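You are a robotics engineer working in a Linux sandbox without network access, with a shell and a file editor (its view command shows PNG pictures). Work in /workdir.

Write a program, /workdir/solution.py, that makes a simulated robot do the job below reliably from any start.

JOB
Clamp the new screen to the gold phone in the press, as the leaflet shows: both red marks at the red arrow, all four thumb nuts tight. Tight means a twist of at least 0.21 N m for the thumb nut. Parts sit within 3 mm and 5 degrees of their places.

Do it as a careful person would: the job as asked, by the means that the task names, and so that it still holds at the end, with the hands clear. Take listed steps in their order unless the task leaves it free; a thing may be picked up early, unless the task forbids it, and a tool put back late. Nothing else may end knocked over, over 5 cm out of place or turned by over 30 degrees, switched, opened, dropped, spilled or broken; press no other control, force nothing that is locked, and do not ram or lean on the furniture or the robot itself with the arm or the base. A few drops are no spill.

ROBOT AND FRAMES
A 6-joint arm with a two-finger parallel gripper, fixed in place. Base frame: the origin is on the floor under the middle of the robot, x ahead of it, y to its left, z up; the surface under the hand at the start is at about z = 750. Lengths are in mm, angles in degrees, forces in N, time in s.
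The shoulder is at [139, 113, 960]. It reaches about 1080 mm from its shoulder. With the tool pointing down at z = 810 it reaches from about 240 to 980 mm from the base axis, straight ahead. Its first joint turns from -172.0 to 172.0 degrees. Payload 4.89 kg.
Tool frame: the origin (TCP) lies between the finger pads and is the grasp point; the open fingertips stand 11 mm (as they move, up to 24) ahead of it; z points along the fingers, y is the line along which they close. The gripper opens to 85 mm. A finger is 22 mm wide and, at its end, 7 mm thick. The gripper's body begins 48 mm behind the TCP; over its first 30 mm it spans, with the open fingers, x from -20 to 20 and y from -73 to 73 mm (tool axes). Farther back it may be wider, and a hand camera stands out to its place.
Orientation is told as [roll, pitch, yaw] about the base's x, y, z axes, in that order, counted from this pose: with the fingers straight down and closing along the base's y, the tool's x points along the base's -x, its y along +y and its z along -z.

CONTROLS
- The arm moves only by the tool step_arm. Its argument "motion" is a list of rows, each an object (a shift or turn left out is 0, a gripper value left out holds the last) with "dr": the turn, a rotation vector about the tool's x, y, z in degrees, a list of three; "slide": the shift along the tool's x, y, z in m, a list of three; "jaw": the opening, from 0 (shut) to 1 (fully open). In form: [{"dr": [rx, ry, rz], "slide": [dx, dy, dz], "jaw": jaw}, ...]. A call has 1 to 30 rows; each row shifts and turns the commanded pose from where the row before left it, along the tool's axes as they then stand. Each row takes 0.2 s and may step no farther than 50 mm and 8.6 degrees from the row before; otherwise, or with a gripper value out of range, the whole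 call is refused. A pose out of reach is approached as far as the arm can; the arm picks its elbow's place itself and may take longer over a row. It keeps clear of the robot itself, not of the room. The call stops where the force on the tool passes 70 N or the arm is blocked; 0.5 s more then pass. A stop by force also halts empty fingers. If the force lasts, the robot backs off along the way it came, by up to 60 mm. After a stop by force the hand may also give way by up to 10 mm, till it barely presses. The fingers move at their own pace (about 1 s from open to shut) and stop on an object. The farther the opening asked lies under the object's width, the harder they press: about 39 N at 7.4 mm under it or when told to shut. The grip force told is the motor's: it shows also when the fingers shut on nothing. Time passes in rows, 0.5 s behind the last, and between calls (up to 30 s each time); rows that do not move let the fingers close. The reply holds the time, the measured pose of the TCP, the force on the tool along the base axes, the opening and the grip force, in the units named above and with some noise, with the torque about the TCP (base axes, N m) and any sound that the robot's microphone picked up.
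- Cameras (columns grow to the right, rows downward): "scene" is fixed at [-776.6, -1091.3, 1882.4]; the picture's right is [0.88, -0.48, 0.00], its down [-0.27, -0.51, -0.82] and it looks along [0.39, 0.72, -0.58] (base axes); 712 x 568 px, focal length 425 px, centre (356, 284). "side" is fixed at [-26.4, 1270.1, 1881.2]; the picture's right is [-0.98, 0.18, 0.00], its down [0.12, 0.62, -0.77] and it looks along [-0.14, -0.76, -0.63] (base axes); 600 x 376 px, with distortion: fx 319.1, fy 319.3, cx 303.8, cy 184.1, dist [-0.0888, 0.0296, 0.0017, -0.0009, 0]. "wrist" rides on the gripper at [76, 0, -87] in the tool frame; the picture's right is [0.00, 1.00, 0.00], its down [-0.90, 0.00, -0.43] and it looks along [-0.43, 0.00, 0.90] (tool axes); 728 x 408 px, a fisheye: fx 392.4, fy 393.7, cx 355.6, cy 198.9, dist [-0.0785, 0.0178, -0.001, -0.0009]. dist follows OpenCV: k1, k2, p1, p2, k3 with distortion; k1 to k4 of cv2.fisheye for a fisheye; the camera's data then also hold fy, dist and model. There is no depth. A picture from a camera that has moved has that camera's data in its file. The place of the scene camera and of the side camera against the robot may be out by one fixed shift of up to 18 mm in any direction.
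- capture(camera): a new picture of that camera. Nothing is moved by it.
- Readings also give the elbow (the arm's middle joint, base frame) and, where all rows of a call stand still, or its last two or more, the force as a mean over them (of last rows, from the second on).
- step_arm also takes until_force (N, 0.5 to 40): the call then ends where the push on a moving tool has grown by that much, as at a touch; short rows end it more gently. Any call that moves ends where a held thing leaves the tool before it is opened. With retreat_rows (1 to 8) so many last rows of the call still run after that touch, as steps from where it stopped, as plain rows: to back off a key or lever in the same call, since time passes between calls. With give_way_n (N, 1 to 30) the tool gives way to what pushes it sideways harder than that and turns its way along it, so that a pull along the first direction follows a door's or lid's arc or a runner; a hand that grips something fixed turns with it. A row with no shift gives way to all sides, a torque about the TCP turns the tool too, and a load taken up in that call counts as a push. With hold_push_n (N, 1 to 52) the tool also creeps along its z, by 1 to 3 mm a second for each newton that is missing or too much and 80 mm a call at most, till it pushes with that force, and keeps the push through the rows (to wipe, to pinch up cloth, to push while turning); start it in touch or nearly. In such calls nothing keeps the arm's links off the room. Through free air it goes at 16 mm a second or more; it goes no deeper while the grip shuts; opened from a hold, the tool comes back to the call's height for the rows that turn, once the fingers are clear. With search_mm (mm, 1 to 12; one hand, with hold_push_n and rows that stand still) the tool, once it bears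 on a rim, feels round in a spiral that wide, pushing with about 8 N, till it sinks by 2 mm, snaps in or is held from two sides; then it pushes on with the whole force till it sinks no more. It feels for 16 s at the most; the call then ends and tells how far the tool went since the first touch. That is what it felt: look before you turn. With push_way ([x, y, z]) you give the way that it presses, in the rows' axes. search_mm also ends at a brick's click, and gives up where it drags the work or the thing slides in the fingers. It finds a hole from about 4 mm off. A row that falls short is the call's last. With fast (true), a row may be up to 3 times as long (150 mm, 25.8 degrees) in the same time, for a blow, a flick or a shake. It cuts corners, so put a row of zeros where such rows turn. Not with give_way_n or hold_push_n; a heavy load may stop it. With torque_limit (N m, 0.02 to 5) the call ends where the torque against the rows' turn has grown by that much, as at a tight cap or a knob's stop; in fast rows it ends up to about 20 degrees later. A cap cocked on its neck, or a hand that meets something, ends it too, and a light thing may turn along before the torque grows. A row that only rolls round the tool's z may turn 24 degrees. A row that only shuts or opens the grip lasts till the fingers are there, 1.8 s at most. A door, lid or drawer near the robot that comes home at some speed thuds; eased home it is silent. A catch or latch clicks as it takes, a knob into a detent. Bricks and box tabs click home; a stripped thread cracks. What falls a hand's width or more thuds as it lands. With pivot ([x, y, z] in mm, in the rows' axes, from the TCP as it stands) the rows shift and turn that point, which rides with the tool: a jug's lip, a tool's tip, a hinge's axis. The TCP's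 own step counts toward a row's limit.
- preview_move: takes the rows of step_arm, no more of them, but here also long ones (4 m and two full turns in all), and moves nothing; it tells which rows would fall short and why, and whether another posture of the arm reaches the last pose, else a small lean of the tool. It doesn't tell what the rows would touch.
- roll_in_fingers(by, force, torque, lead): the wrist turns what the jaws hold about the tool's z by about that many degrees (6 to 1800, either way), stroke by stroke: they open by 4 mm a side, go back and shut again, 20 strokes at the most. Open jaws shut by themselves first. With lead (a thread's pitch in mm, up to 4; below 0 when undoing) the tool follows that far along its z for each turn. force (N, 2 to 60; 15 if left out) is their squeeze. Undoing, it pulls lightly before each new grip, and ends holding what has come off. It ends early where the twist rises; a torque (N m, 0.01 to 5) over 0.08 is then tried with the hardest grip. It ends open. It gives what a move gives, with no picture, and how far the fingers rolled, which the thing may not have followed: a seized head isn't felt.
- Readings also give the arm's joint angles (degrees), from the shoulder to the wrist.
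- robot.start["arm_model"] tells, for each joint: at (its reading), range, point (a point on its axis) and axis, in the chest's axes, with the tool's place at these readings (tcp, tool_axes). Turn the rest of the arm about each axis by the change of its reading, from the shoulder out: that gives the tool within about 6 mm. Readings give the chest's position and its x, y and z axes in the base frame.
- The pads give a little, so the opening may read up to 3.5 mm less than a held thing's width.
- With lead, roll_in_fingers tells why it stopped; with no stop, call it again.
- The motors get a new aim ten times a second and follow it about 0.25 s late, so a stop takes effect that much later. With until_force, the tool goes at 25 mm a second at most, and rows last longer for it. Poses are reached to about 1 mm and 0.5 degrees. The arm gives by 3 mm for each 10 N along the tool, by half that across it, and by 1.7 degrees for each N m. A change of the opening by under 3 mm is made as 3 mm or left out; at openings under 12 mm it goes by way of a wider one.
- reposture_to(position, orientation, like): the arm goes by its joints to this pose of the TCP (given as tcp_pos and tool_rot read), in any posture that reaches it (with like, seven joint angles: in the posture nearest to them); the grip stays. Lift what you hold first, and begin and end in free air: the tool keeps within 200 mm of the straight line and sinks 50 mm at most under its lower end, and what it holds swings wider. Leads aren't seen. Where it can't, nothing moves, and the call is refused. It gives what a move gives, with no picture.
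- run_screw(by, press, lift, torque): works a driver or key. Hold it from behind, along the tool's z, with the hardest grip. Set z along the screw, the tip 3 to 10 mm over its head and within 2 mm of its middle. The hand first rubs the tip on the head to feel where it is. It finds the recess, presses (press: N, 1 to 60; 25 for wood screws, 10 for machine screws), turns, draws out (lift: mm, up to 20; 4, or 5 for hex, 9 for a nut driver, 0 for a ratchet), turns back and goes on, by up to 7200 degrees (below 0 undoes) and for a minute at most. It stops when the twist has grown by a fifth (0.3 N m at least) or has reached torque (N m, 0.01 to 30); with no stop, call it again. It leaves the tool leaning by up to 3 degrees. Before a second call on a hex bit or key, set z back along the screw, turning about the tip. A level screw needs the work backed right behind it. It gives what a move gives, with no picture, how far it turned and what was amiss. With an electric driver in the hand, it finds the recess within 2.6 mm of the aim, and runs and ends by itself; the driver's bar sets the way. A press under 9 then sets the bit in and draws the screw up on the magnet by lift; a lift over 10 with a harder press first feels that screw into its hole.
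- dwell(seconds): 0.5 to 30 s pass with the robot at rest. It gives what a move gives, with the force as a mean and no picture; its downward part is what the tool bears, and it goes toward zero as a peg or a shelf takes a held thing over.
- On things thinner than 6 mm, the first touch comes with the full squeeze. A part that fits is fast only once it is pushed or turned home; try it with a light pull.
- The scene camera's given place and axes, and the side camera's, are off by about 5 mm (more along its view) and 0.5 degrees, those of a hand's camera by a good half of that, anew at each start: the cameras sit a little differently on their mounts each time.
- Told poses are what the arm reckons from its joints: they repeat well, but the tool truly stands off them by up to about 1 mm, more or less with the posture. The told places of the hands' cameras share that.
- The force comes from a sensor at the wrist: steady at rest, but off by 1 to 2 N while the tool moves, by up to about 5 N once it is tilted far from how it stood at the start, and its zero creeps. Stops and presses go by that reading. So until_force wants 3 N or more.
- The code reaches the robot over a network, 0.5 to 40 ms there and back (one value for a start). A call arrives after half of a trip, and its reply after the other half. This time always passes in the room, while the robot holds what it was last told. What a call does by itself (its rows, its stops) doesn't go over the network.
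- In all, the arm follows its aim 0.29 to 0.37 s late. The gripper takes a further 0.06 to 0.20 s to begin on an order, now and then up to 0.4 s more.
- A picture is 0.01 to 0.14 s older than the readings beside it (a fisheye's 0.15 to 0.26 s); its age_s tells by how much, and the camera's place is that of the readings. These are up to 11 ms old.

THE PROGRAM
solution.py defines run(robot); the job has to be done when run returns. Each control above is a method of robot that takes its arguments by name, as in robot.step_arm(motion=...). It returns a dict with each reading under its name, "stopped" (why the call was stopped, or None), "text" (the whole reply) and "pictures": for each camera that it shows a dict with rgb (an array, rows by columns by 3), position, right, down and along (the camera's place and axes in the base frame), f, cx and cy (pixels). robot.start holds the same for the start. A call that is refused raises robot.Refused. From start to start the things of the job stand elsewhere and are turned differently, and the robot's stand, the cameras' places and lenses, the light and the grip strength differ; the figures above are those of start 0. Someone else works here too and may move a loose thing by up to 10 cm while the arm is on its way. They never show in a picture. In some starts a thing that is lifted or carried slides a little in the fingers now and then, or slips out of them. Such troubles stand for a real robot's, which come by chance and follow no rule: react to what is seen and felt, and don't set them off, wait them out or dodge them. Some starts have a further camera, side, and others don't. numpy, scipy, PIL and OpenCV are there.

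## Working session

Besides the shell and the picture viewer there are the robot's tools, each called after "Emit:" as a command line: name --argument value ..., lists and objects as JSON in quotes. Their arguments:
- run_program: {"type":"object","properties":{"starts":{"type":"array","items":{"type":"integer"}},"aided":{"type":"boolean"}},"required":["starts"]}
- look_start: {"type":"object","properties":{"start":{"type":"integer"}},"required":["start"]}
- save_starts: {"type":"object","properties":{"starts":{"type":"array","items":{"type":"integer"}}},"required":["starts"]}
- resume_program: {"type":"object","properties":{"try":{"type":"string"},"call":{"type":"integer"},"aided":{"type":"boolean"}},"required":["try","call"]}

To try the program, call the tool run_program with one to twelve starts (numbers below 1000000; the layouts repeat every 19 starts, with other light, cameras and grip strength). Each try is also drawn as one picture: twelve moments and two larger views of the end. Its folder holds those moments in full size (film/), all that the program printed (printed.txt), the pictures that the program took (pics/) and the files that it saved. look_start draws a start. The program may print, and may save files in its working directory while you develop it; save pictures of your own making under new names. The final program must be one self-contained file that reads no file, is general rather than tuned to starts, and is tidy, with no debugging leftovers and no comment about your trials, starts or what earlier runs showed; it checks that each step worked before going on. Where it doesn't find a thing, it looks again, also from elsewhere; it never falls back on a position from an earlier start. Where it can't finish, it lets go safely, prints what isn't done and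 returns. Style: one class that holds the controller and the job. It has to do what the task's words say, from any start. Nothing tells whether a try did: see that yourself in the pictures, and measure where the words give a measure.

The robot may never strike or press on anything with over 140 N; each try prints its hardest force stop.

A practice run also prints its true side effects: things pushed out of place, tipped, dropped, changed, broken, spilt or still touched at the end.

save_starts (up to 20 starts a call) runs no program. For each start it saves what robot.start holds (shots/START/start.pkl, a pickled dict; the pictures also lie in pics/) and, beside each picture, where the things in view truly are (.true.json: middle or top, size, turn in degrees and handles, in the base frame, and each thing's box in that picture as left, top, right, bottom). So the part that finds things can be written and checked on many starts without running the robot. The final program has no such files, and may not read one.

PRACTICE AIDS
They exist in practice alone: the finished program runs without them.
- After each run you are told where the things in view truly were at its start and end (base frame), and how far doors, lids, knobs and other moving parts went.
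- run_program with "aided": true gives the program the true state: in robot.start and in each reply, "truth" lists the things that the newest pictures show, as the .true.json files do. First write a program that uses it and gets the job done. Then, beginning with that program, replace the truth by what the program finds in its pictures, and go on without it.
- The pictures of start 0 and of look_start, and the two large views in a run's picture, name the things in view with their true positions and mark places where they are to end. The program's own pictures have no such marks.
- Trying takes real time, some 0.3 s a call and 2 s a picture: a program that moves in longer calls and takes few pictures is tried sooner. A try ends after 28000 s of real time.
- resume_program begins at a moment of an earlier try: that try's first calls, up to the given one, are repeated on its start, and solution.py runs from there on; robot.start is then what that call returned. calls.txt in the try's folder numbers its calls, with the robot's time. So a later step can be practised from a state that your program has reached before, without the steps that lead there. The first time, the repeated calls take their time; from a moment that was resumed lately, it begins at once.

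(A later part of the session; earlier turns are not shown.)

```bash
cd /workdir; d=$(ls -d runs/* | tail -1); echo $d; grep -v -e "860. \]" $d/printed.txt | cut -c1-200 | sed -e "s/('press ', //; s/('blue p', //; s/('thumb ', //" | awk '/^      /{printf "%s\n",$0;next} {printf "%s ",$0; if($0 !~ /^(stroke|turn)/) printf "\n"}' | cut -c1-260 | sed -n '5,110p'
```

```text
runs/011_start0
go [671.1 -97.8 829.5] -> [670.9, -97.7, 839.5] [-0.2, 0.1, 90.0] F [0.4, -0.1, -3.7] T [0.1, -0.04, 0.01] gap 27.9 22.2 stopped in row 3: the force on the tool changed by as much as was aske t 234.5  
      [[605.0, -148.0, 781.0], -82.0, 0), [606.0, -148.0, 797.0], -82.0, 0), [671.0, -98.0, 816.0], 1.0, 0)]
search [670.3, -97.0, 839.6] [-0.7, 0.3, 90.0] F [-0.25, 0.72, 3.89] T [0.02, -0.02, 0.01] gap 27.9 22.7 stopped in row 3: it sank and bears again, or is held from two sides;  t 238.7 {'the tool went  
      [[605.0, -148.0, 781.0], -82.0, 0), [606.0, -148.0, 797.0], -82.0, 0), [671.0, -98.0, 816.0], 1.0, 0)]
stroke [670.2, -98.7, 839.0] [0.5, -0.6, -90.1] F [2.4, -3.6, -1.5] T [-0.07, 0.05, 0.02] gap 27.9 22.5  t 241.0        [[605.0, -148.0, 781.0], -82.0, 0), [605.0, -147.0, 797.0], -82.0, 0), [671.0, -97.0, 816.0], -178.0, 0)]
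regrip [670.3, -96.9, 839.4] [-0.7, 0.2, 90.1] F [-0.9, -0.4, 0.3] T [0.05, -0.18, 0.01] gap 27.9 22.4  t 246.1  
10.715046644210815 
stroke [670.5, -98.5, 838.2] [0.2, -0.7, -90.3] F [1.6, -3.9, -0.4] T [-0.06, 0.05, 0.02] gap 27.9 22.9  t 248.7        [[605.0, -148.0, 781.0], -82.0, 0), [605.0, -147.0, 797.0], -82.0, 0), [671.0, -97.0, 815.0], 2.0, 0)]
regrip [670.2, -97.5, 838.3] [-0.5, 0.2, 90.2] F [0.0, -0.5, 0.1] T [0.06, 0.0, 0.01] gap 27.9 22.6  t 253.4  
21.754838943481445 
stroke [670.4, -98.3, 837.6] [0.3, -0.4, -90.3] F [1.8, -4.8, -0.4] T [-0.04, 0.09, 0.03] gap 27.9 23.0  t 255.7        [[605.0, -148.0, 781.0], -82.0, 0), [605.0, -147.0, 797.0], -82.0, 0), [671.0, -97.0, 815.0], -178.0, 0)]
regrip [670.4, -96.7, 837.6] [-0.6, 0.2, 90.1] F [0.1, -0.9, 0.5] T [0.12, 0.0, 0.02] gap 27.9 22.5  t 260.6  
32.54222011566162 
stroke [670.3, -98.5, 837.0] [0.2, -0.6, -90.1] F [0.6, -3.8, 0.1] T [-0.02, 0.14, 0.03] gap 27.9 22.5  t 263.2        [[605.0, -147.0, 781.0], -82.0, 0), [605.0, -147.0, 797.0], -82.0, 0), [671.0, -97.0, 814.0], 2.0, 0)]
regrip [670.1, -97.1, 837.0] [-0.6, 0.2, 90.0] F [0.2, 0.0, 0.0] T [-0.03, -0.01, 0.02] gap 27.9 22.6  t 267.7  
43.427138328552246 
stroke [670.3, -97.8, 836.4] [0.2, -0.3, -89.9] F [-1.9, -3.1, 0.3] T [-0.08, 0.08, 0.03] gap 27.9 22.9  t 269.9        [[605.0, -147.0, 781.0], -82.0, 0), [605.0, -147.0, 797.0], -82.0, 0), [671.0, -97.0, 813.0], -178.0, 0)]
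regrip [670.1, -97.4, 836.3] [-0.5, 0.3, 89.9] F [0.2, -0.1, 0.1] T [0.0, 0.01, 0.02] gap 27.9 22.9  t 274.4  
52.55555486679077 
stroke [670.1, -97.5, 835.8] [0.3, -0.2, -90.0] F [0.8, -0.9, 0.0] T [0.08, 0.19, 0.02] gap 27.9 22.4  t 276.9        [[605.0, -147.0, 781.0], -82.0, 0), [605.0, -147.0, 797.0], -82.0, 0), [671.0, -97.0, 813.0], 2.0, 0)]
regrip [670.0, -97.4, 836.2] [-0.5, 0.2, 89.9] F [0.3, -0.6, -0.1] T [0.07, 0.01, 0.01] gap 27.9 23.7  t 281.3  
62.79631757736206 
stroke [670.1, -97.4, 835.5] [0.3, -0.4, -89.9] F [0.0, -1.0, 0.0] T [0.06, 0.08, 0.03] gap 27.9 23.1  t 284.4        [[605.0, -147.0, 781.0], -82.0, 0), [605.0, -147.0, 797.0], -82.0, 0), [671.0, -97.0, 812.0], -177.0, 0)]
regrip [670.1, -97.3, 835.9] [-0.5, 0.1, 89.9] F [-0.7, -0.1, 2.7] T [0.04, -0.05, 0.01] gap 27.9 23.1  t 288.9  
74.02723717689514 
stroke [670.2, -97.6, 835.2] [0.2, -0.3, -89.8] F [-0.6, -0.3, 0.4] T [-0.05, 0.05, 0.05] gap 27.9 22.1  t 291.5        [[605.0, -147.0, 781.0], -82.0, 0), [605.0, -147.0, 797.0], -82.0, 0), [671.0, -97.0, 811.0], 3.0, 0)]
regrip [670.1, -97.4, 835.3] [-0.5, 0.1, 90.1] F [-0.6, -0.1, 0.0] T [0.0, -0.09, -0.01] gap 27.9 22.9  t 296.2  
84.00736808776855 
stroke [670.1, -97.4, 834.6] [0.2, -0.5, -89.9] F [0.2, 0.0, 0.2] T [-0.04, 0.13, 0.03] gap 27.9 22.5  t 298.8        [[605.0, -147.0, 781.0], -82.0, 0), [605.0, -147.0, 797.0], -82.0, 0), [671.0, -97.0, 811.0], -176.0, 0)]
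regrip [670.0, -97.2, 834.6] [-0.5, 0.2, 90.2] F [0.2, -0.3, 0.2] T [0.03, 0.0, 0.0] gap 27.9 22.8  t 303.3  
94.90878677368164 
stroke [670.3, -98.0, 834.1] [0.3, -0.2, -90.0] F [-0.2, -3.0, -0.3] T [0.03, 0.2, 0.03] gap 27.9 22.6  t 306.1        [[605.0, -147.0, 781.0], -82.0, 0), [605.0, -147.0, 797.0], -82.0, 0), [671.0, -97.0, 810.0], 4.0, 0)]
regrip [670.0, -97.2, 833.6] [-0.6, 0.1, 90.1] F [-0.1, -0.6, 0.1] T [0.08, -0.01, 0.0] gap 27.9 22.8  t 310.5  
106.22264909744263 
stroke [670.2, -97.8, 833.0] [0.3, -0.3, -90.0] F [-1.8, -3.5, 0.0] T [-0.07, 0.03, 0.04] gap 27.9 22.9  t 313.6        [[605.0, -147.0, 781.0], -82.0, 0), [605.0, -147.0, 797.0], -82.0, 0), [671.0, -97.0, 810.0], -176.0, 0)]
regrip [670.0, -97.3, 832.7] [-0.4, 0.2, 90.0] F [-0.3, -0.6, 0.1] T [0.08, -0.05, 0.01] gap 27.9 23.0  t 318.1  
119.23511266708374 
stroke [670.0, -97.7, 832.2] [0.3, -0.4, -90.2] F [-1.4, -3.3, -0.1] T [0.06, 0.09, 0.03] gap 27.9 22.5  t 320.4        [[605.0, -147.0, 781.0], -82.0, 0), [605.0, -147.0, 797.0], -82.0, 0), [671.0, -97.0, 809.0], 4.0, 0)]
regrip [670.0, -97.2, 832.2] [-0.4, 0.3, 90.1] F [-0.4, -0.5, 0.1] T [0.06, -0.06, 0.0] gap 27.9 22.9  t 324.9  
131.2699408531189 
stroke [670.4, -97.7, 831.7] [0.2, -0.4, -75.4] F [-0.2, -0.9, 0.2] T [0.1, 0.02, -0.05] gap 27.9 22.9 stopped in row 8: the torque grew by the amount asked; the commanded p t 328.4        [[605.0, -147.0, 781.0], -82.0, 0), [605.0, -146.0, 800.0], -82.0, 3), 
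stopped in row 8: the torque grew by the amount asked; the commanded pose is now the measured one 
jaw 0 [670.4, -97.7, 831.8] [0.2, -0.4, -74.9] F [-0.07, -0.56, 0.29] T [0.03, 0.0, 0.03] gap 27.9 37.8  t 329.9  
held [670.4, -97.7, 831.8] [0.2, -0.4, -74.9] F [0.12, -0.47, 0.38] T [0.06, 0.0, 0.02] gap 27.9 37.6  t 330.9  
      [[605.0, -147.0, 781.0], -82.0, 0), [605.0, -146.0, 800.0], -82.0, 3), [671.0, -97.0, 808.0], -161.0, 0)]
turn [670.4, -97.7, 831.8] [0.2, -0.5, -78.5] F [0.0, -0.1, 0.1] T [0.01, -0.02, 0.07] gap 27.9 38.1  t 331.7        [[605.0, -147.0, 781.0], -82.0, 0), [605.0, -146.0, 800.0], -82.0, 3), [671.0, -97.0, 808.0], -164.0, 0)]
turn [670.4, -97.7, 831.7] [0.2, -0.5, -82.5] F [-0.2, 0.1, 0.0] T [-0.03, -0.03, 0.07] gap 27.9 37.9  t 332.6        [[605.0, -147.0, 781.0], -82.0, 0), [605.0, -146.0, 800.0], -82.0, 3), [671.0, -97.0, 808.0], -168.0, 0)]
turn [670.3, -97.7, 831.7] [0.2, -0.5, -86.7] F [0.0, 0.0, -0.1] T [0.0, -0.02, 0.07] gap 27.9 38.1  t 333.4        [[605.0, -147.0, 781.0], -82.0, 0), [605.0, -146.0, 800.0], -82.0, 3), [671.0, -97.0, 808.0], -173.0, 0)]
turn [670.3, -97.6, 831.7] [0.2, -0.5, -90.5] F [-0.5, -0.7, 0.0] T [0.1, -0.09, 0.08] gap 27.9 37.8  t 334.3        [[605.0, -147.0, 781.0], -82.0, 0), [605.0, -146.0, 800.0], -82.0, 3), [671.0, -97.0, 808.0], -176.0, 0)]
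turn [670.3, -97.6, 831.7] [0.2, -0.5, -94.4] F [-0.1, -0.6, 0.0] T [0.08, -0.02, 0.08] gap 27.9 38.5  t 335.1        [[605.0, -147.0, 781.0], -82.0, 0), [605.0, -146.0, 800.0], -82.0, 3), [671.0, -97.0, 808.0], 180.0, 0)]
turn [670.3, -97.6, 831.7] [0.2, -0.5, -98.4] F [0.1, 0.1, 0.4] T [-0.02, 0.0, 0.09] gap 27.9 37.9  t 336.0        [[605.0, -147.0, 781.0], -82.0, 0), [605.0, -146.0, 800.0], -82.0, 3), [671.0, -97.0, 808.0], 176.0, 0)]
turn [670.3, -97.6, 831.7] [0.2, -0.5, -102.4] F [0.0, -0.4, 0.1] T [0.04, -0.01, 0.08] gap 27.9 38.0  t 336.8        [[605.0, -147.0, 781.0], -82.0, 0), [605.0, -146.0, 800.0], -82.0, 3), [671.0, -97.0, 808.0], 172.0, 0)]
turn [670.3, -97.6, 831.7] [0.3, -0.5, -106.5] F [0.6, 0.5, -0.1] T [-0.06, 0.07, 0.09] gap 27.9 38.1  t 337.6        [[605.0, -147.0, 781.0], -82.0, 0), [605.0, -146.0, 800.0], -82.0, 3), [671.0, -97.0, 808.0], 168.0, 0)]
turn [670.3, -97.6, 831.6] [0.3, -0.6, -110.5] F [0.8, -0.6, 0.6] T [0.23, 0.22, 0.08] gap 27.9 38.4  t 338.5        [[605.0, -147.0, 781.0], -82.0, 0), [605.0, -146.0, 800.0], -82.0, 3), [671.0, -97.0, 808.0], 164.0, 0)]
turn [670.3, -97.6, 831.6] [0.3, -0.4, -114.6] F [-0.5, -0.5, -0.1] T [0.08, -0.11, 0.09] gap 27.9 37.4  t 339.3        [[605.0, -147.0, 781.0], -82.0, 0), [605.0, -146.0, 800.0], -82.0, 3), [671.0, -97.0, 808.0], 160.0, 0)]
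turn [670.2, -97.6, 831.6] [0.4, -0.5, -118.4] F [0.9, -0.5, 0.2] T [0.15, 0.19, 0.11] gap 27.9 37.7  t 340.2        [[605.0, -147.0, 781.0], -82.0, 0), [605.0, -146.0, 800.0], -82.0, 3), [671.0, -97.0, 808.0], 156.0, 0)]
turn [670.2, -97.5, 831.6] [0.3, -0.5, -122.3] F [1.3, -0.3, 0.0] T [0.1, 0.24, 0.1] gap 27.9 37.4  t 341.0        [[605.0, -147.0, 781.0], -82.0, 0), [605.0, -146.0, 801.0], -82.0, 3), [671.0, -97.0, 808.0], 152.0, 0)]
turn [670.1, -97.6, 831.6] [0.4, -0.1, -126.4] F [0.2, -0.8, 0.0] T [0.08, 0.12, 0.1] gap 27.9 37.9  t 341.9        [[605.0, -147.0, 781.0], -82.0, 0), [605.0, -146.0, 801.0], -82.0, 3), [671.0, -97.0, 808.0], 148.0, 0)]
turn [670.1, -97.6, 831.6] [0.4, 0.0, -130.4] F [0.8, -0.8, 0.7] T [0.19, 0.22, 0.09] gap 27.9 37.9  t 342.7        [[605.0, -147.0, 781.0], -82.0, 0), [606.0, -146.0, 801.0], -82.0, 3), [671.0, -97.0, 808.0], 144.0, 0)]
turn [670.1, -97.6, 831.6] [0.4, 0.0, -134.4] F [0.3, -0.6, -0.5] T [0.15, 0.12, 0.11] gap 27.9 37.8  t 343.5        [[605.0, -147.0, 781.0], -82.0, 0), [606.0, -146.0, 801.0], -82.0, 3), [671.0, -97.0, 808.0], 140.0, 0)]
turn [670.1, -97.6, 831.5] [0.4, 0.0, -138.4] F [0.8, -0.4, 0.1] T [0.14, 0.2, 0.11] gap 27.9 37.1  t 344.4        [[605.0, -147.0, 781.0], -82.0, 0), [606.0, -146.0, 801.0], -82.0, 3), [671.0, -97.0, 808.0], 136.0, 0)]
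turn [670.1, -97.6, 831.5] [0.4, 0.1, -142.5] F [-0.2, -0.1, -0.4] T [0.0, -0.05, 0.13] gap 27.9 37.9  t 345.2        [[605.0, -147.0, 781.0], -82.0, 0), [606.0, -146.0, 801.0], -82.0, 3), [671.0, -97.0, 808.0], 132.0, 0)]
turn [670.1, -97.6, 831.5] [0.4, 0.1, -146.4] F [-0.2, 0.2, 0.3] T [-0.05, -0.05, 0.12] gap 27.9 37.9  t 346.1        [[605.0, -147.0, 781.0], -82.0, 0), [606.0, -146.0, 801.0], -82.0, 4), [671.0, -97.0, 808.0], 128.0, 0)]
turn [670.1, -97.5, 831.5] [0.4, 0.1, -150.7] F [-0.6, -0.1, 0.0] T [0.01, -0.11, 0.12] gap 27.9 37.7  t 346.9        [[605.0, -147.0, 781.0], -82.0, 0), [606.0, -146.0, 801.0], -82.0, 4), [671.0, -97.0, 808.0], 124.0, 0)]
turn [670.0, -97.5, 831.5] [0.4, 0.2, -154.4] F [-0.4, -0.6, 0.0] T [0.19, 0.05, 0.12] gap 27.9 37.8  t 347.8        [[605.0, -147.0, 781.0], -82.0, 0), [606.0, -146.0, 801.0], -82.0, 4), [671.0, -97.0, 808.0], 120.0, 0)]
turn [670.0, -97.5, 831.5] [0.5, 0.2, -158.3] F [0.1, -1.3, -0.3] T [0.21, -0.02, 0.11] gap 27.9 37.6  t 348.6        [[605.0, -147.0, 781.0], -82.0, 0), [606.0, -146.0, 801.0], -82.0, 4), [671.0, -97.0, 808.0], 116.0, 0)]
turn [670.0, -97.5, 831.5] [0.4, 0.2, -162.6] F [0.7, -0.3, 0.3] T [0.12, 0.02, 0.1] gap 27.9 38.0  t 349.4        [[605.0, -147.0, 781.0], -82.0, 0), [606.0, -146.0, 801.0], -82.0, 4), [671.0, -97.0, 808.0], 112.0, 0)]
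turn [670.0, -97.5, 831.4] [0.4, 0.2, -166.5] F [0.1, -0.4, -0.2] T [0.06, 0.01, 0.11] gap 27.9 37.8  t 350.3        [[605.0, -147.0, 781.0], -82.0, 0), [606.0, -146.0, 801.0], -82.0, 4), [671.0, -97.0, 808.0], 108.0, 0)]
turn [670.0, -97.4, 831.4] [0.4, 0.2, -170.6] F [0.1, 0.2, 0.3] T [-0.03, 0.0, 0.11] gap 27.9 38.4  t 351.1        [[605.0, -147.0, 781.0], -82.0, 0), [606.0, -146.0, 801.0], -82.0, 4), [671.0, -97.0, 808.0], 104.0, 0)]
turn [670.0, -97.4, 831.4] [0.4, 0.2, -174.6] F [-0.2, 0.0, 0.5] T [0.02, -0.06, 0.11] gap 27.9 37.5  t 352.0        [[605.0, -147.0, 781.0], -82.0, 0), [606.0, -146.0, 801.0], -82.0, 4), [671.0, -97.0, 808.0], 100.0, 0)]
turn [670.0, -97.4, 831.4] [0.4, 0.2, -178.7] F [-0.1, 0.0, 0.4] T [0.01, -0.04, 0.11] gap 27.9 38.5  t 352.8        [[605.0, -147.0, 781.0], -82.0, 0), [606.0, -146.0, 801.0], -82.0, 4), [671.0, -97.0, 808.0], 96.0, 0)]
turn [670.0, -97.3, 831.4] [0.4, 0.2, 177.6] F [0.4, 0.0, -0.1] T [-0.01, 0.03, 0.11] gap 27.9 37.7  t 353.7        [[605.0, -147.0, 781.0], -82.0, 0), [606.0, -146.0, 801.0], -82.0, 4), [671.0, -97.0, 808.0], 92.0, 0)]
turn [670.1, -97.3, 831.4] [0.4, 0.3, 173.7] F [-0.8, -0.3, 0.3] T [0.02, -0.13, 0.11] gap 27.9 37.1  t 354.5        [[605.0, -147.0, 781.0], -82.0, 0), [606.0, -146.0, 801.0], -82.0, 4), [671.0, -97.0, 808.0], 88.0, 0)]
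turn [670.1, -97.3, 831.4] [0.4, 0.3, 169.5] F [-0.5, 0.2, 0.1] T [-0.02, -0.1, 0.14] gap 27.9 37.8  t 355.3        [[605.0, -147.0, 781.0], -82.0, 0), [606.0, -146.0, 802.0], -82.0, 4), [671.0, -97.0, 808.0], 84.0, 0)]
turn [670.1, -97.3, 831.3] [0.4, 0.3, 165.6] F [0.1, 0.8, 0.1] T [-0.11, -0.04, 0.13] gap 27.9 37.4  t 356.2        [[605.0, -147.0, 781.0], -82.0, 0), [606.0, -146.0, 802.0], -82.0, 4), [671.0, -97.0, 808.0], 80.0, 0)]
turn [670.1, -97.3, 831.3] [0.4, 0.3, 163.2] F [1.5, 3.0, -0.3] T [-0.04, -0.04, 0.12] gap 27.9 38.0  t 357.0        [[605.0, -147.0, 781.0], -82.0, 0), [606.0, -146.0, 802.0], -82.0, 4), [671.0, -97.0, 808.0], 78.0, 0)]
turn [670.0, -97.3, 831.3] [0.2, 0.3, 163.1] F [0.4, 6.6, 0.1] T [-0.18, 0.05, -0.02] gap 27.9 37.5  t 357.9 {'out of reach, approached as far as the arm can': 'row 1 (row 1: joint 6 at its end (1 is        [[605.0, -147.0, 781.0], -82.0, 0), [606.0, -146.0, 8
turn [670.3, -97.9, 831.3] [0.0, 0.5, 162.9] F [3.7, 4.8, 0.1] T [-0.11, -0.03, 0.12] gap 27.9 37.6  t 359.0 {'out of reach, approached as far as the arm can': 'row 1 (row 1: joint 6 at its end (1 is        [[605.0, -148.0, 781.0], -82.0, 0), [606.0, -146.0, 8
turn [670.3, -97.9, 831.3] [0.1, 0.5, 162.8] F [5.1, 6.9, 0.2] T [-0.08, 0.0, 0.06] gap 27.9 37.3  t 359.9 {'out of reach, approached as far as the arm can': 'row 1 (row 1: joint 6 at its end (1 is at       [[605.0, -148.0, 781.0], -82.0, 0), [606.0, -146.0, 8
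turn [670.4, -98.5, 831.4] [0.0, 0.6, 162.6] F [6.8, 8.6, 0.1] T [-0.1, -0.12, -0.02] gap 27.9 37.9  t 360.7 {'out of reach, approached as far as the arm can': 'row 1 (row 1: joint 6 at its end (1 is        [[605.0, -148.0, 781.0], -82.0, 0), [606.0, -146.0, 8
turn [670.6, -100.4, 831.3] [-0.6, 1.0, 162.6] F [7.8, 8.7, 0.5] T [-0.05, -0.14, -0.04] gap 27.9 37.7  t 361.5 {'out of reach, approached as far as the arm can': 'row 1 (row 1: joint 6 at its end (1        [[605.0, -149.0, 781.0], -83.0, 0), [606.0, -148.0, 8
turn [670.4, -100.9, 831.4] [-0.7, 0.9, 162.2] F [8.3, 8.2, 0.6] T [-0.06, -0.17, 0.03] gap 27.9 38.3  t 362.4 {'out of reach, approached as far as the arm can': 'row 1 (row 1: joint 6 at its end (1 i       [[605.0, -149.0, 781.0], -83.0, 0), [606.0, -148.0, 8
turn [670.4, -101.0, 831.3] [-0.8, 0.9, 162.1] F [7.9, 9.6, 0.3] T [-0.09, -0.17, -0.02] gap 27.9 38.2  t 363.2 {'out of reach, approached as far as the arm can': 'row 1 (row 1: joint 6 at its end (1        [[605.0, -150.0, 781.0], -83.0, 0), [606.0, -148.0, 8
turn [669.8, -102.6, 831.1] [-0.9, 0.8, 162.1] F [8.0, 8.0, 0.5] T [-0.06, -0.14, -0.02] gap 27.9 37.3  t 364.1 {'out of reach, approached as far as the arm can': 'row 1 (row 1: joint 6 at its end (1        [[604.0, -151.0, 781.0], -83.0, 0), [605.0, -149.0, 8
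turn [669.4, -103.1, 831.1] [-0.9, 0.8, 162.0] F [8.2, 8.9, 0.2] T [-0.06, -0.17, -0.03] gap 27.9 37.5  t 364.9 {'out of reach, approached as far as the arm can': 'row 1 (row 1: joint 6 at its end (1        [[604.0, -151.0, 781.0], -83.0, 0), [605.0, -150.0, 8
held [669.3, -103.4, 831.2] [-0.8, 0.9, 162.1] F [7.9, 8.62, 0.31] T [-0.12, -0.17, -0.02] gap 27.6 37.0  t 366.4  
jaw 42 [669.3, -103.3, 831.1] [-0.7, 0.9, 162.0] F [-0.44, 0.38, 0.23] T [-0.04, -0.06, 0.0] gap 41.7 0.0  t 368.5  
```

```bash
cd /workdir; ls; cat base.py; cat vis.py; cat fit.py
```

```text
base.py
corr0.npy
corr0b.npy
ex1.py
ex10.py
ex2.py
ex3.py
ex4.py
ex5.py
ex6.py
ex7.py
ex8.py
ex9.py
fit.py
geo1.py
geo2.py
geo3.py
lst.py
lst.txt
mont.py
pics
runs
shots
show.py
solution.py
start0
v
vis.py
import numpy as np, cv2, time, pickle
from scipy.spatial.transform import Rotation as Rot
np.set_printoptions(suppress=True,linewidth=200)
DOWN=np.diag([-1.,1.,-1.])
def ori(roll,pitch,yaw): return Rot.from_euler('xyz',[roll,pitch,yaw],degrees=True).as_matrix()@DOWN
class Arm:
    def __init__(s,robot):
        s.r=robot; s.take(robot.start); s.sync(); s.log=[]
    def sync(s): s.cp=s.p.copy(); s.cR=s.R.copy()
    def take(s,rep):
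        s.rep=rep
        if 'tcp_pos' in rep:
            s.p=np.array(rep['tcp_pos'],float); s.R=ori(*rep['tool_rot'])
        return rep
    def rows(s,p,R,step=40,turn=8,jaw=None):
        p=np.array(p,float)
        rv=Rot.from_matrix(s.cR.T@R).as_rotvec()
        n=int(max(1,np.ceil(np.linalg.norm(p-s.cp)/step),np.ceil(np.degrees(np.linalg.norm(rv))/turn)))
        out=[];Rc=s.cR
        for i in range(n):
            row={'dr':list(np.degrees(rv)/n),'slide':list(Rc.T@(p-s.cp)/n/1000)}
            if jaw is not None: row['jaw']=jaw/85
            out.append(row); Rc=Rc@Rot.from_rotvec(rv/n).as_matrix()
        return out
    def say(s,tag=''):
        r=s.rep
        print(tag,r['tcp_pos'],r['tool_rot'],'F',r.get('mean force',r['wrist_force']),'T',r['ft_torque'],'gap',r['finger_gap'],r['grasp_force'],(r['stopped'] or '')[:70],'t',r['time_s'],{k:v for k,v in r.items() if not k.startswith('stopped') and k not in ('tcp_pos','tool_rot','wrist_force','mean force','ft_torque','finger_gap','grasp_force','stopped','time_s','text','pictures','truth','joint angles','elbow','chest position','chest axes',"joints allow a turn about the tool's z of")} or '')
    def go(s,p,R=None,step=40,turn=8,jaw=None,**kw):
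        R=s.cR if R is None else R
        rows=s.rows(p,R,step,turn,jaw)
        s.cp=np.array(p,float); s.cR=R
        for i in range(0,len(rows),30):
            s.take(s.r.step_arm(motion=rows[i:i+30],**kw))
            if s.rep['stopped']: s.sync(); break
        s.say('go '+str(np.round(p,1))+' ->')
        return s.rep
    def jaw(s,j):
        s.take(s.r.step_arm(motion=[{'jaw':j/85}])); s.say('jaw %g'%j)
    def cam(s,c,R):
        return s.go(np.array(c)-R@np.array([76,0,-86.]),R)
    def look(s,t,d,pitch,yaw,tag='look'):
        R=Rot.from_euler('z',yaw,degrees=True).as_matrix()@ori(0,pitch,0)
        s.cam(np.array(t)-R@np.array([-0.4317,0,0.902])*d,R); return s.shot(tag)
    def snap(s,c='wrist'):
        return s.r.capture(camera=c)
    def shot(s,tag=''):
        s.take(s.r.dwell(seconds=0.5)); r=s.snap()
        s.log.append((tag,s.p.copy(),s.R.copy(),r['pictures']['wrist'],s.rep['joint angles'],s.cp.copy(),s.cR.copy(),s.rep['finger_gap'],r.get('truth')))
        pickle.dump(s.log,open('log.pkl','wb'))
        return r
    def truth(s,*names):
        for t in s.rep.get('truth',[]):
            if any(n in t['name'] for n in names): print('   TRUE',t['name'],t['centre'],t.get('yaw'),t.get('tilt'),t.get('foot_top_z'))

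def tip(g): return np.interp(g,[0,18,28.5,40.5,50.4,59,70.5,85.2],[23.8,24.1,23.5,22.5,20.8,19.0,16.0,10.7])
def Y(a): return ori(0,0,a)
import numpy as np, cv2, pickle
from scipy.spatial.transform import Rotation as Rot
class View:
    def __init__(s,pic,corr=np.zeros(6)):
        s.pic=pic; s.rgb=pic['rgb']; s.f=np.array([pic['f'],pic.get('fy',pic['f'])]); s.c=np.array([pic['cx'],pic['cy']]); s.k=np.array(pic['dist'])
        A=np.column_stack([pic['right'],pic['down'],pic['along']]); u,_,vt=np.linalg.svd(A); s.A0=u@vt; s.p0=np.array(pic['position']); s.set(corr)
    def set(s,corr):
        s.A=s.A0@Rot.from_rotvec(np.radians(corr[3:6])).as_matrix(); s.p=s.p0+s.A0@corr[:3]
    def proj(s,P):
        q=(np.asarray(P,float)-s.p)@s.A; r=np.hypot(q[...,0],q[...,1])+1e-9; th=np.arctan2(r,q[...,2]); t2=th*th
        d=th*(1+t2*(s.k[0]+t2*(s.k[1]+t2*(s.k[2]+t2*s.k[3]))))
        return q[...,:2]*(d/r)[...,None]*s.f+s.c
    def ray(s,uv):
        m=(np.asarray(uv,float)-s.c)/s.f; d=np.linalg.norm(m,axis=-1)+1e-9; th=d.copy()
        for _ in range(8):
            t2=th*th; th=d/(1+t2*(s.k[0]+t2*(s.k[1]+t2*(s.k[2]+t2*s.k[3]))))
        return np.concatenate([m*(np.sin(th)/d)[...,None],np.cos(th)[...,None]],-1)@s.A.T
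    def hit(s,uv,z):
        r=s.ray(uv); return s.p+r*((z-s.p[2])/r[...,2])[...,None]
    def ortho(s,c,yaw,z,w,h,res):
        xs=(np.arange(int(w/res))+.5)*res-w/2; ys=h/2-(np.arange(int(h/res))+.5)*res
        X,Y=np.meshgrid(xs,ys); a=np.radians(yaw)
        P=np.stack([c[0]+X*np.cos(a)-Y*np.sin(a),c[1]+X*np.sin(a)+Y*np.cos(a),X*0+z],-1)
        uv=s.proj(P).astype(np.float32)
        return cv2.remap(s.rgb,uv[...,0],uv[...,1],cv2.INTER_CUBIC)
def save(f,im): cv2.imwrite(f,np.ascontiguousarray(im[...,::-1]))
from vis import *
from scipy.optimize import least_squares
np.set_printoptions(suppress=True,linewidth=200,precision=2)
FE={'green':(-.5,1,-.5),'blue':(-1,0,1),'warm':(1,0,-1),'yellow':(.5,.5,-1),'red':(1,-.5,-.5),'dark':(-1/3,-1/3,-1/3),'light':(1/3,1/3,1/3),'hole':(1,0,-1)}
def rect(cx,cy,l,w,cor,n=None,step=3):
    P=[];N=[]
    nl,nw=n
    for s in (1,-1):
        for t in np.linspace(-1,1,nl): P.append((cx+t*(l/2-cor),cy+s*w/2));N.append((0,s))
        for t in np.linspace(-1,1,nw): P.append((cx+s*l/2,cy+t*(w/2-cor)));N.append((s,0))
    return np.array(P),np.array(N,float)
def circ(cx,cy,d,n=16):
    a=np.arange(n)*2*np.pi/n; N=np.column_stack([np.cos(a),np.sin(a)]); return N*d/2+[cx,cy],N
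def poly(V,n=6):
    V=np.array(V,float);P=[];N=[]
    for a,b in zip(V,np.roll(V,-1,0)):
        d=(b-a)/np.linalg.norm(b-a)
        for t in np.linspace(.2,.8,n): P.append(a+t*(b-a));N.append((d[1],-d[0]))
    return np.array(P),np.array(N)
def place(P,z,pose):
    a=np.radians(pose[3]); R=np.array([[np.cos(a),-np.sin(a),0],[np.sin(a),np.cos(a),0],[0,0,1]])
    return np.column_stack([P,np.full(len(P),z)])@R.T+pose[:3],R
def measure(v,X,N,fe,reach):
    T=np.cross([0,0,1],N); u=v.proj(X); t=v.proj(X+T*.1)-u; t/=np.linalg.norm(t,axis=1)[:,None]; n=np.column_stack([t[:,1],-t[:,0]])
    n*=np.sign(((v.proj(X+N*.1)-u)*n).sum(1))[:,None]
    F=cv2.GaussianBlur(v.rgb.astype(np.float32)@np.float32(FE[fe]),(0,0),0.7)
    s=np.arange(-reach-1,reach+1.01,.25)
    pr=0
    for k in (-1,0,1):
        q=(u[:,None]+s[None,:,None]*n[:,None]+k*t[:,None]).astype(np.float32)
        pr=pr+cv2.remap(F,q[...,0],q[...,1],cv2.INTER_CUBIC)/3
    g=pr[:,:-8]-pr[:,8:]; s=s[4:-4]
    i=g.argmax(1); ok=(i>0)&(i<len(s)-1); i=np.clip(i,1,len(s)-2); r=np.arange(len(i))
    a,b,c=g[r,i-1],g[r,i],g[r,i+1]; off=s[i]+.25*.5*(a-c)/np.minimum(a-2*b+c,-1e-6)
    ok&=(b>8)&(u[:,0]>5)&(u[:,0]<722)&(u[:,1]>5)&(u[:,1]<402)
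    return u+off[:,None]*n,n,ok
def gfit(V,groups,x0,sig,names,corr,free_corr=True,per_view=0):
    # groups: list of (view ids, model(x)->(pose,[(P,N,z,fe,far_only)]))
    nx=len(x0); nv=len(V)
    x=np.r_[x0,corr,np.zeros(3*nv if per_view else 0)]; p0=x.copy(); S=np.r_[sig,[5,5,5,1,1,1] if free_corr else [1e-4]*6,np.full(3*nv if per_view else 0,per_view)]
    def setv(x):
        for k,v in enumerate(V):
            v.set(x[nx:nx+6])
            if per_view: v.p=v.p+x[nx+6+3*k:nx+9+3*k]
    for reach in (5,3,2):
        setv(x); obs=[]
        for gi,(ids,model) in enumerate(groups):
            pose,E=model(dict(zip(names,x)))
            for ei,(P,N,z,fe,far) in enumerate(E):
                X,R=place(P,z,pose); N3=np.column_stack([N,0*N[:,0]])@R.T
                for k in ids:
                    u,n,ok=measure(V[k],X,N3,fe,reach)
                    if far: 
                        d=V[k].p-X; ok&=far*(d*N3).sum(1)/d[:,2]<0.05
                    obs.append((gi,ei,k,u[ok],n[ok],ok))
        def res(x,split=False):
            setv(x); Ms=[m(dict(zip(names,x))) for _,m in groups]; out=[]
            for gi,ei,k,u,n,ok in obs:
                pose,E=Ms[gi]; X,_=place(E[ei][0][ok],E[ei][2],pose); out.append(((V[k].proj(X)-u)*n).sum(1))
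            if split: return out
            r=np.concatenate(out)/.3
            return np.r_[np.sign(r)*np.sqrt(np.log1p(r*r)),(x-p0)/S]
        x=least_squares(res,x,max_nfev=12).x
    out=res(x,True); print('median px',np.median(abs(np.concatenate(out))),len(np.concatenate(out)))
    print({k:round(float(a),2) for k,a in zip(names,x)}); print('corr',x[nx:nx+6])
    if per_view: print(x[nx+6:].reshape(-1,3).std(0))
    return x
```

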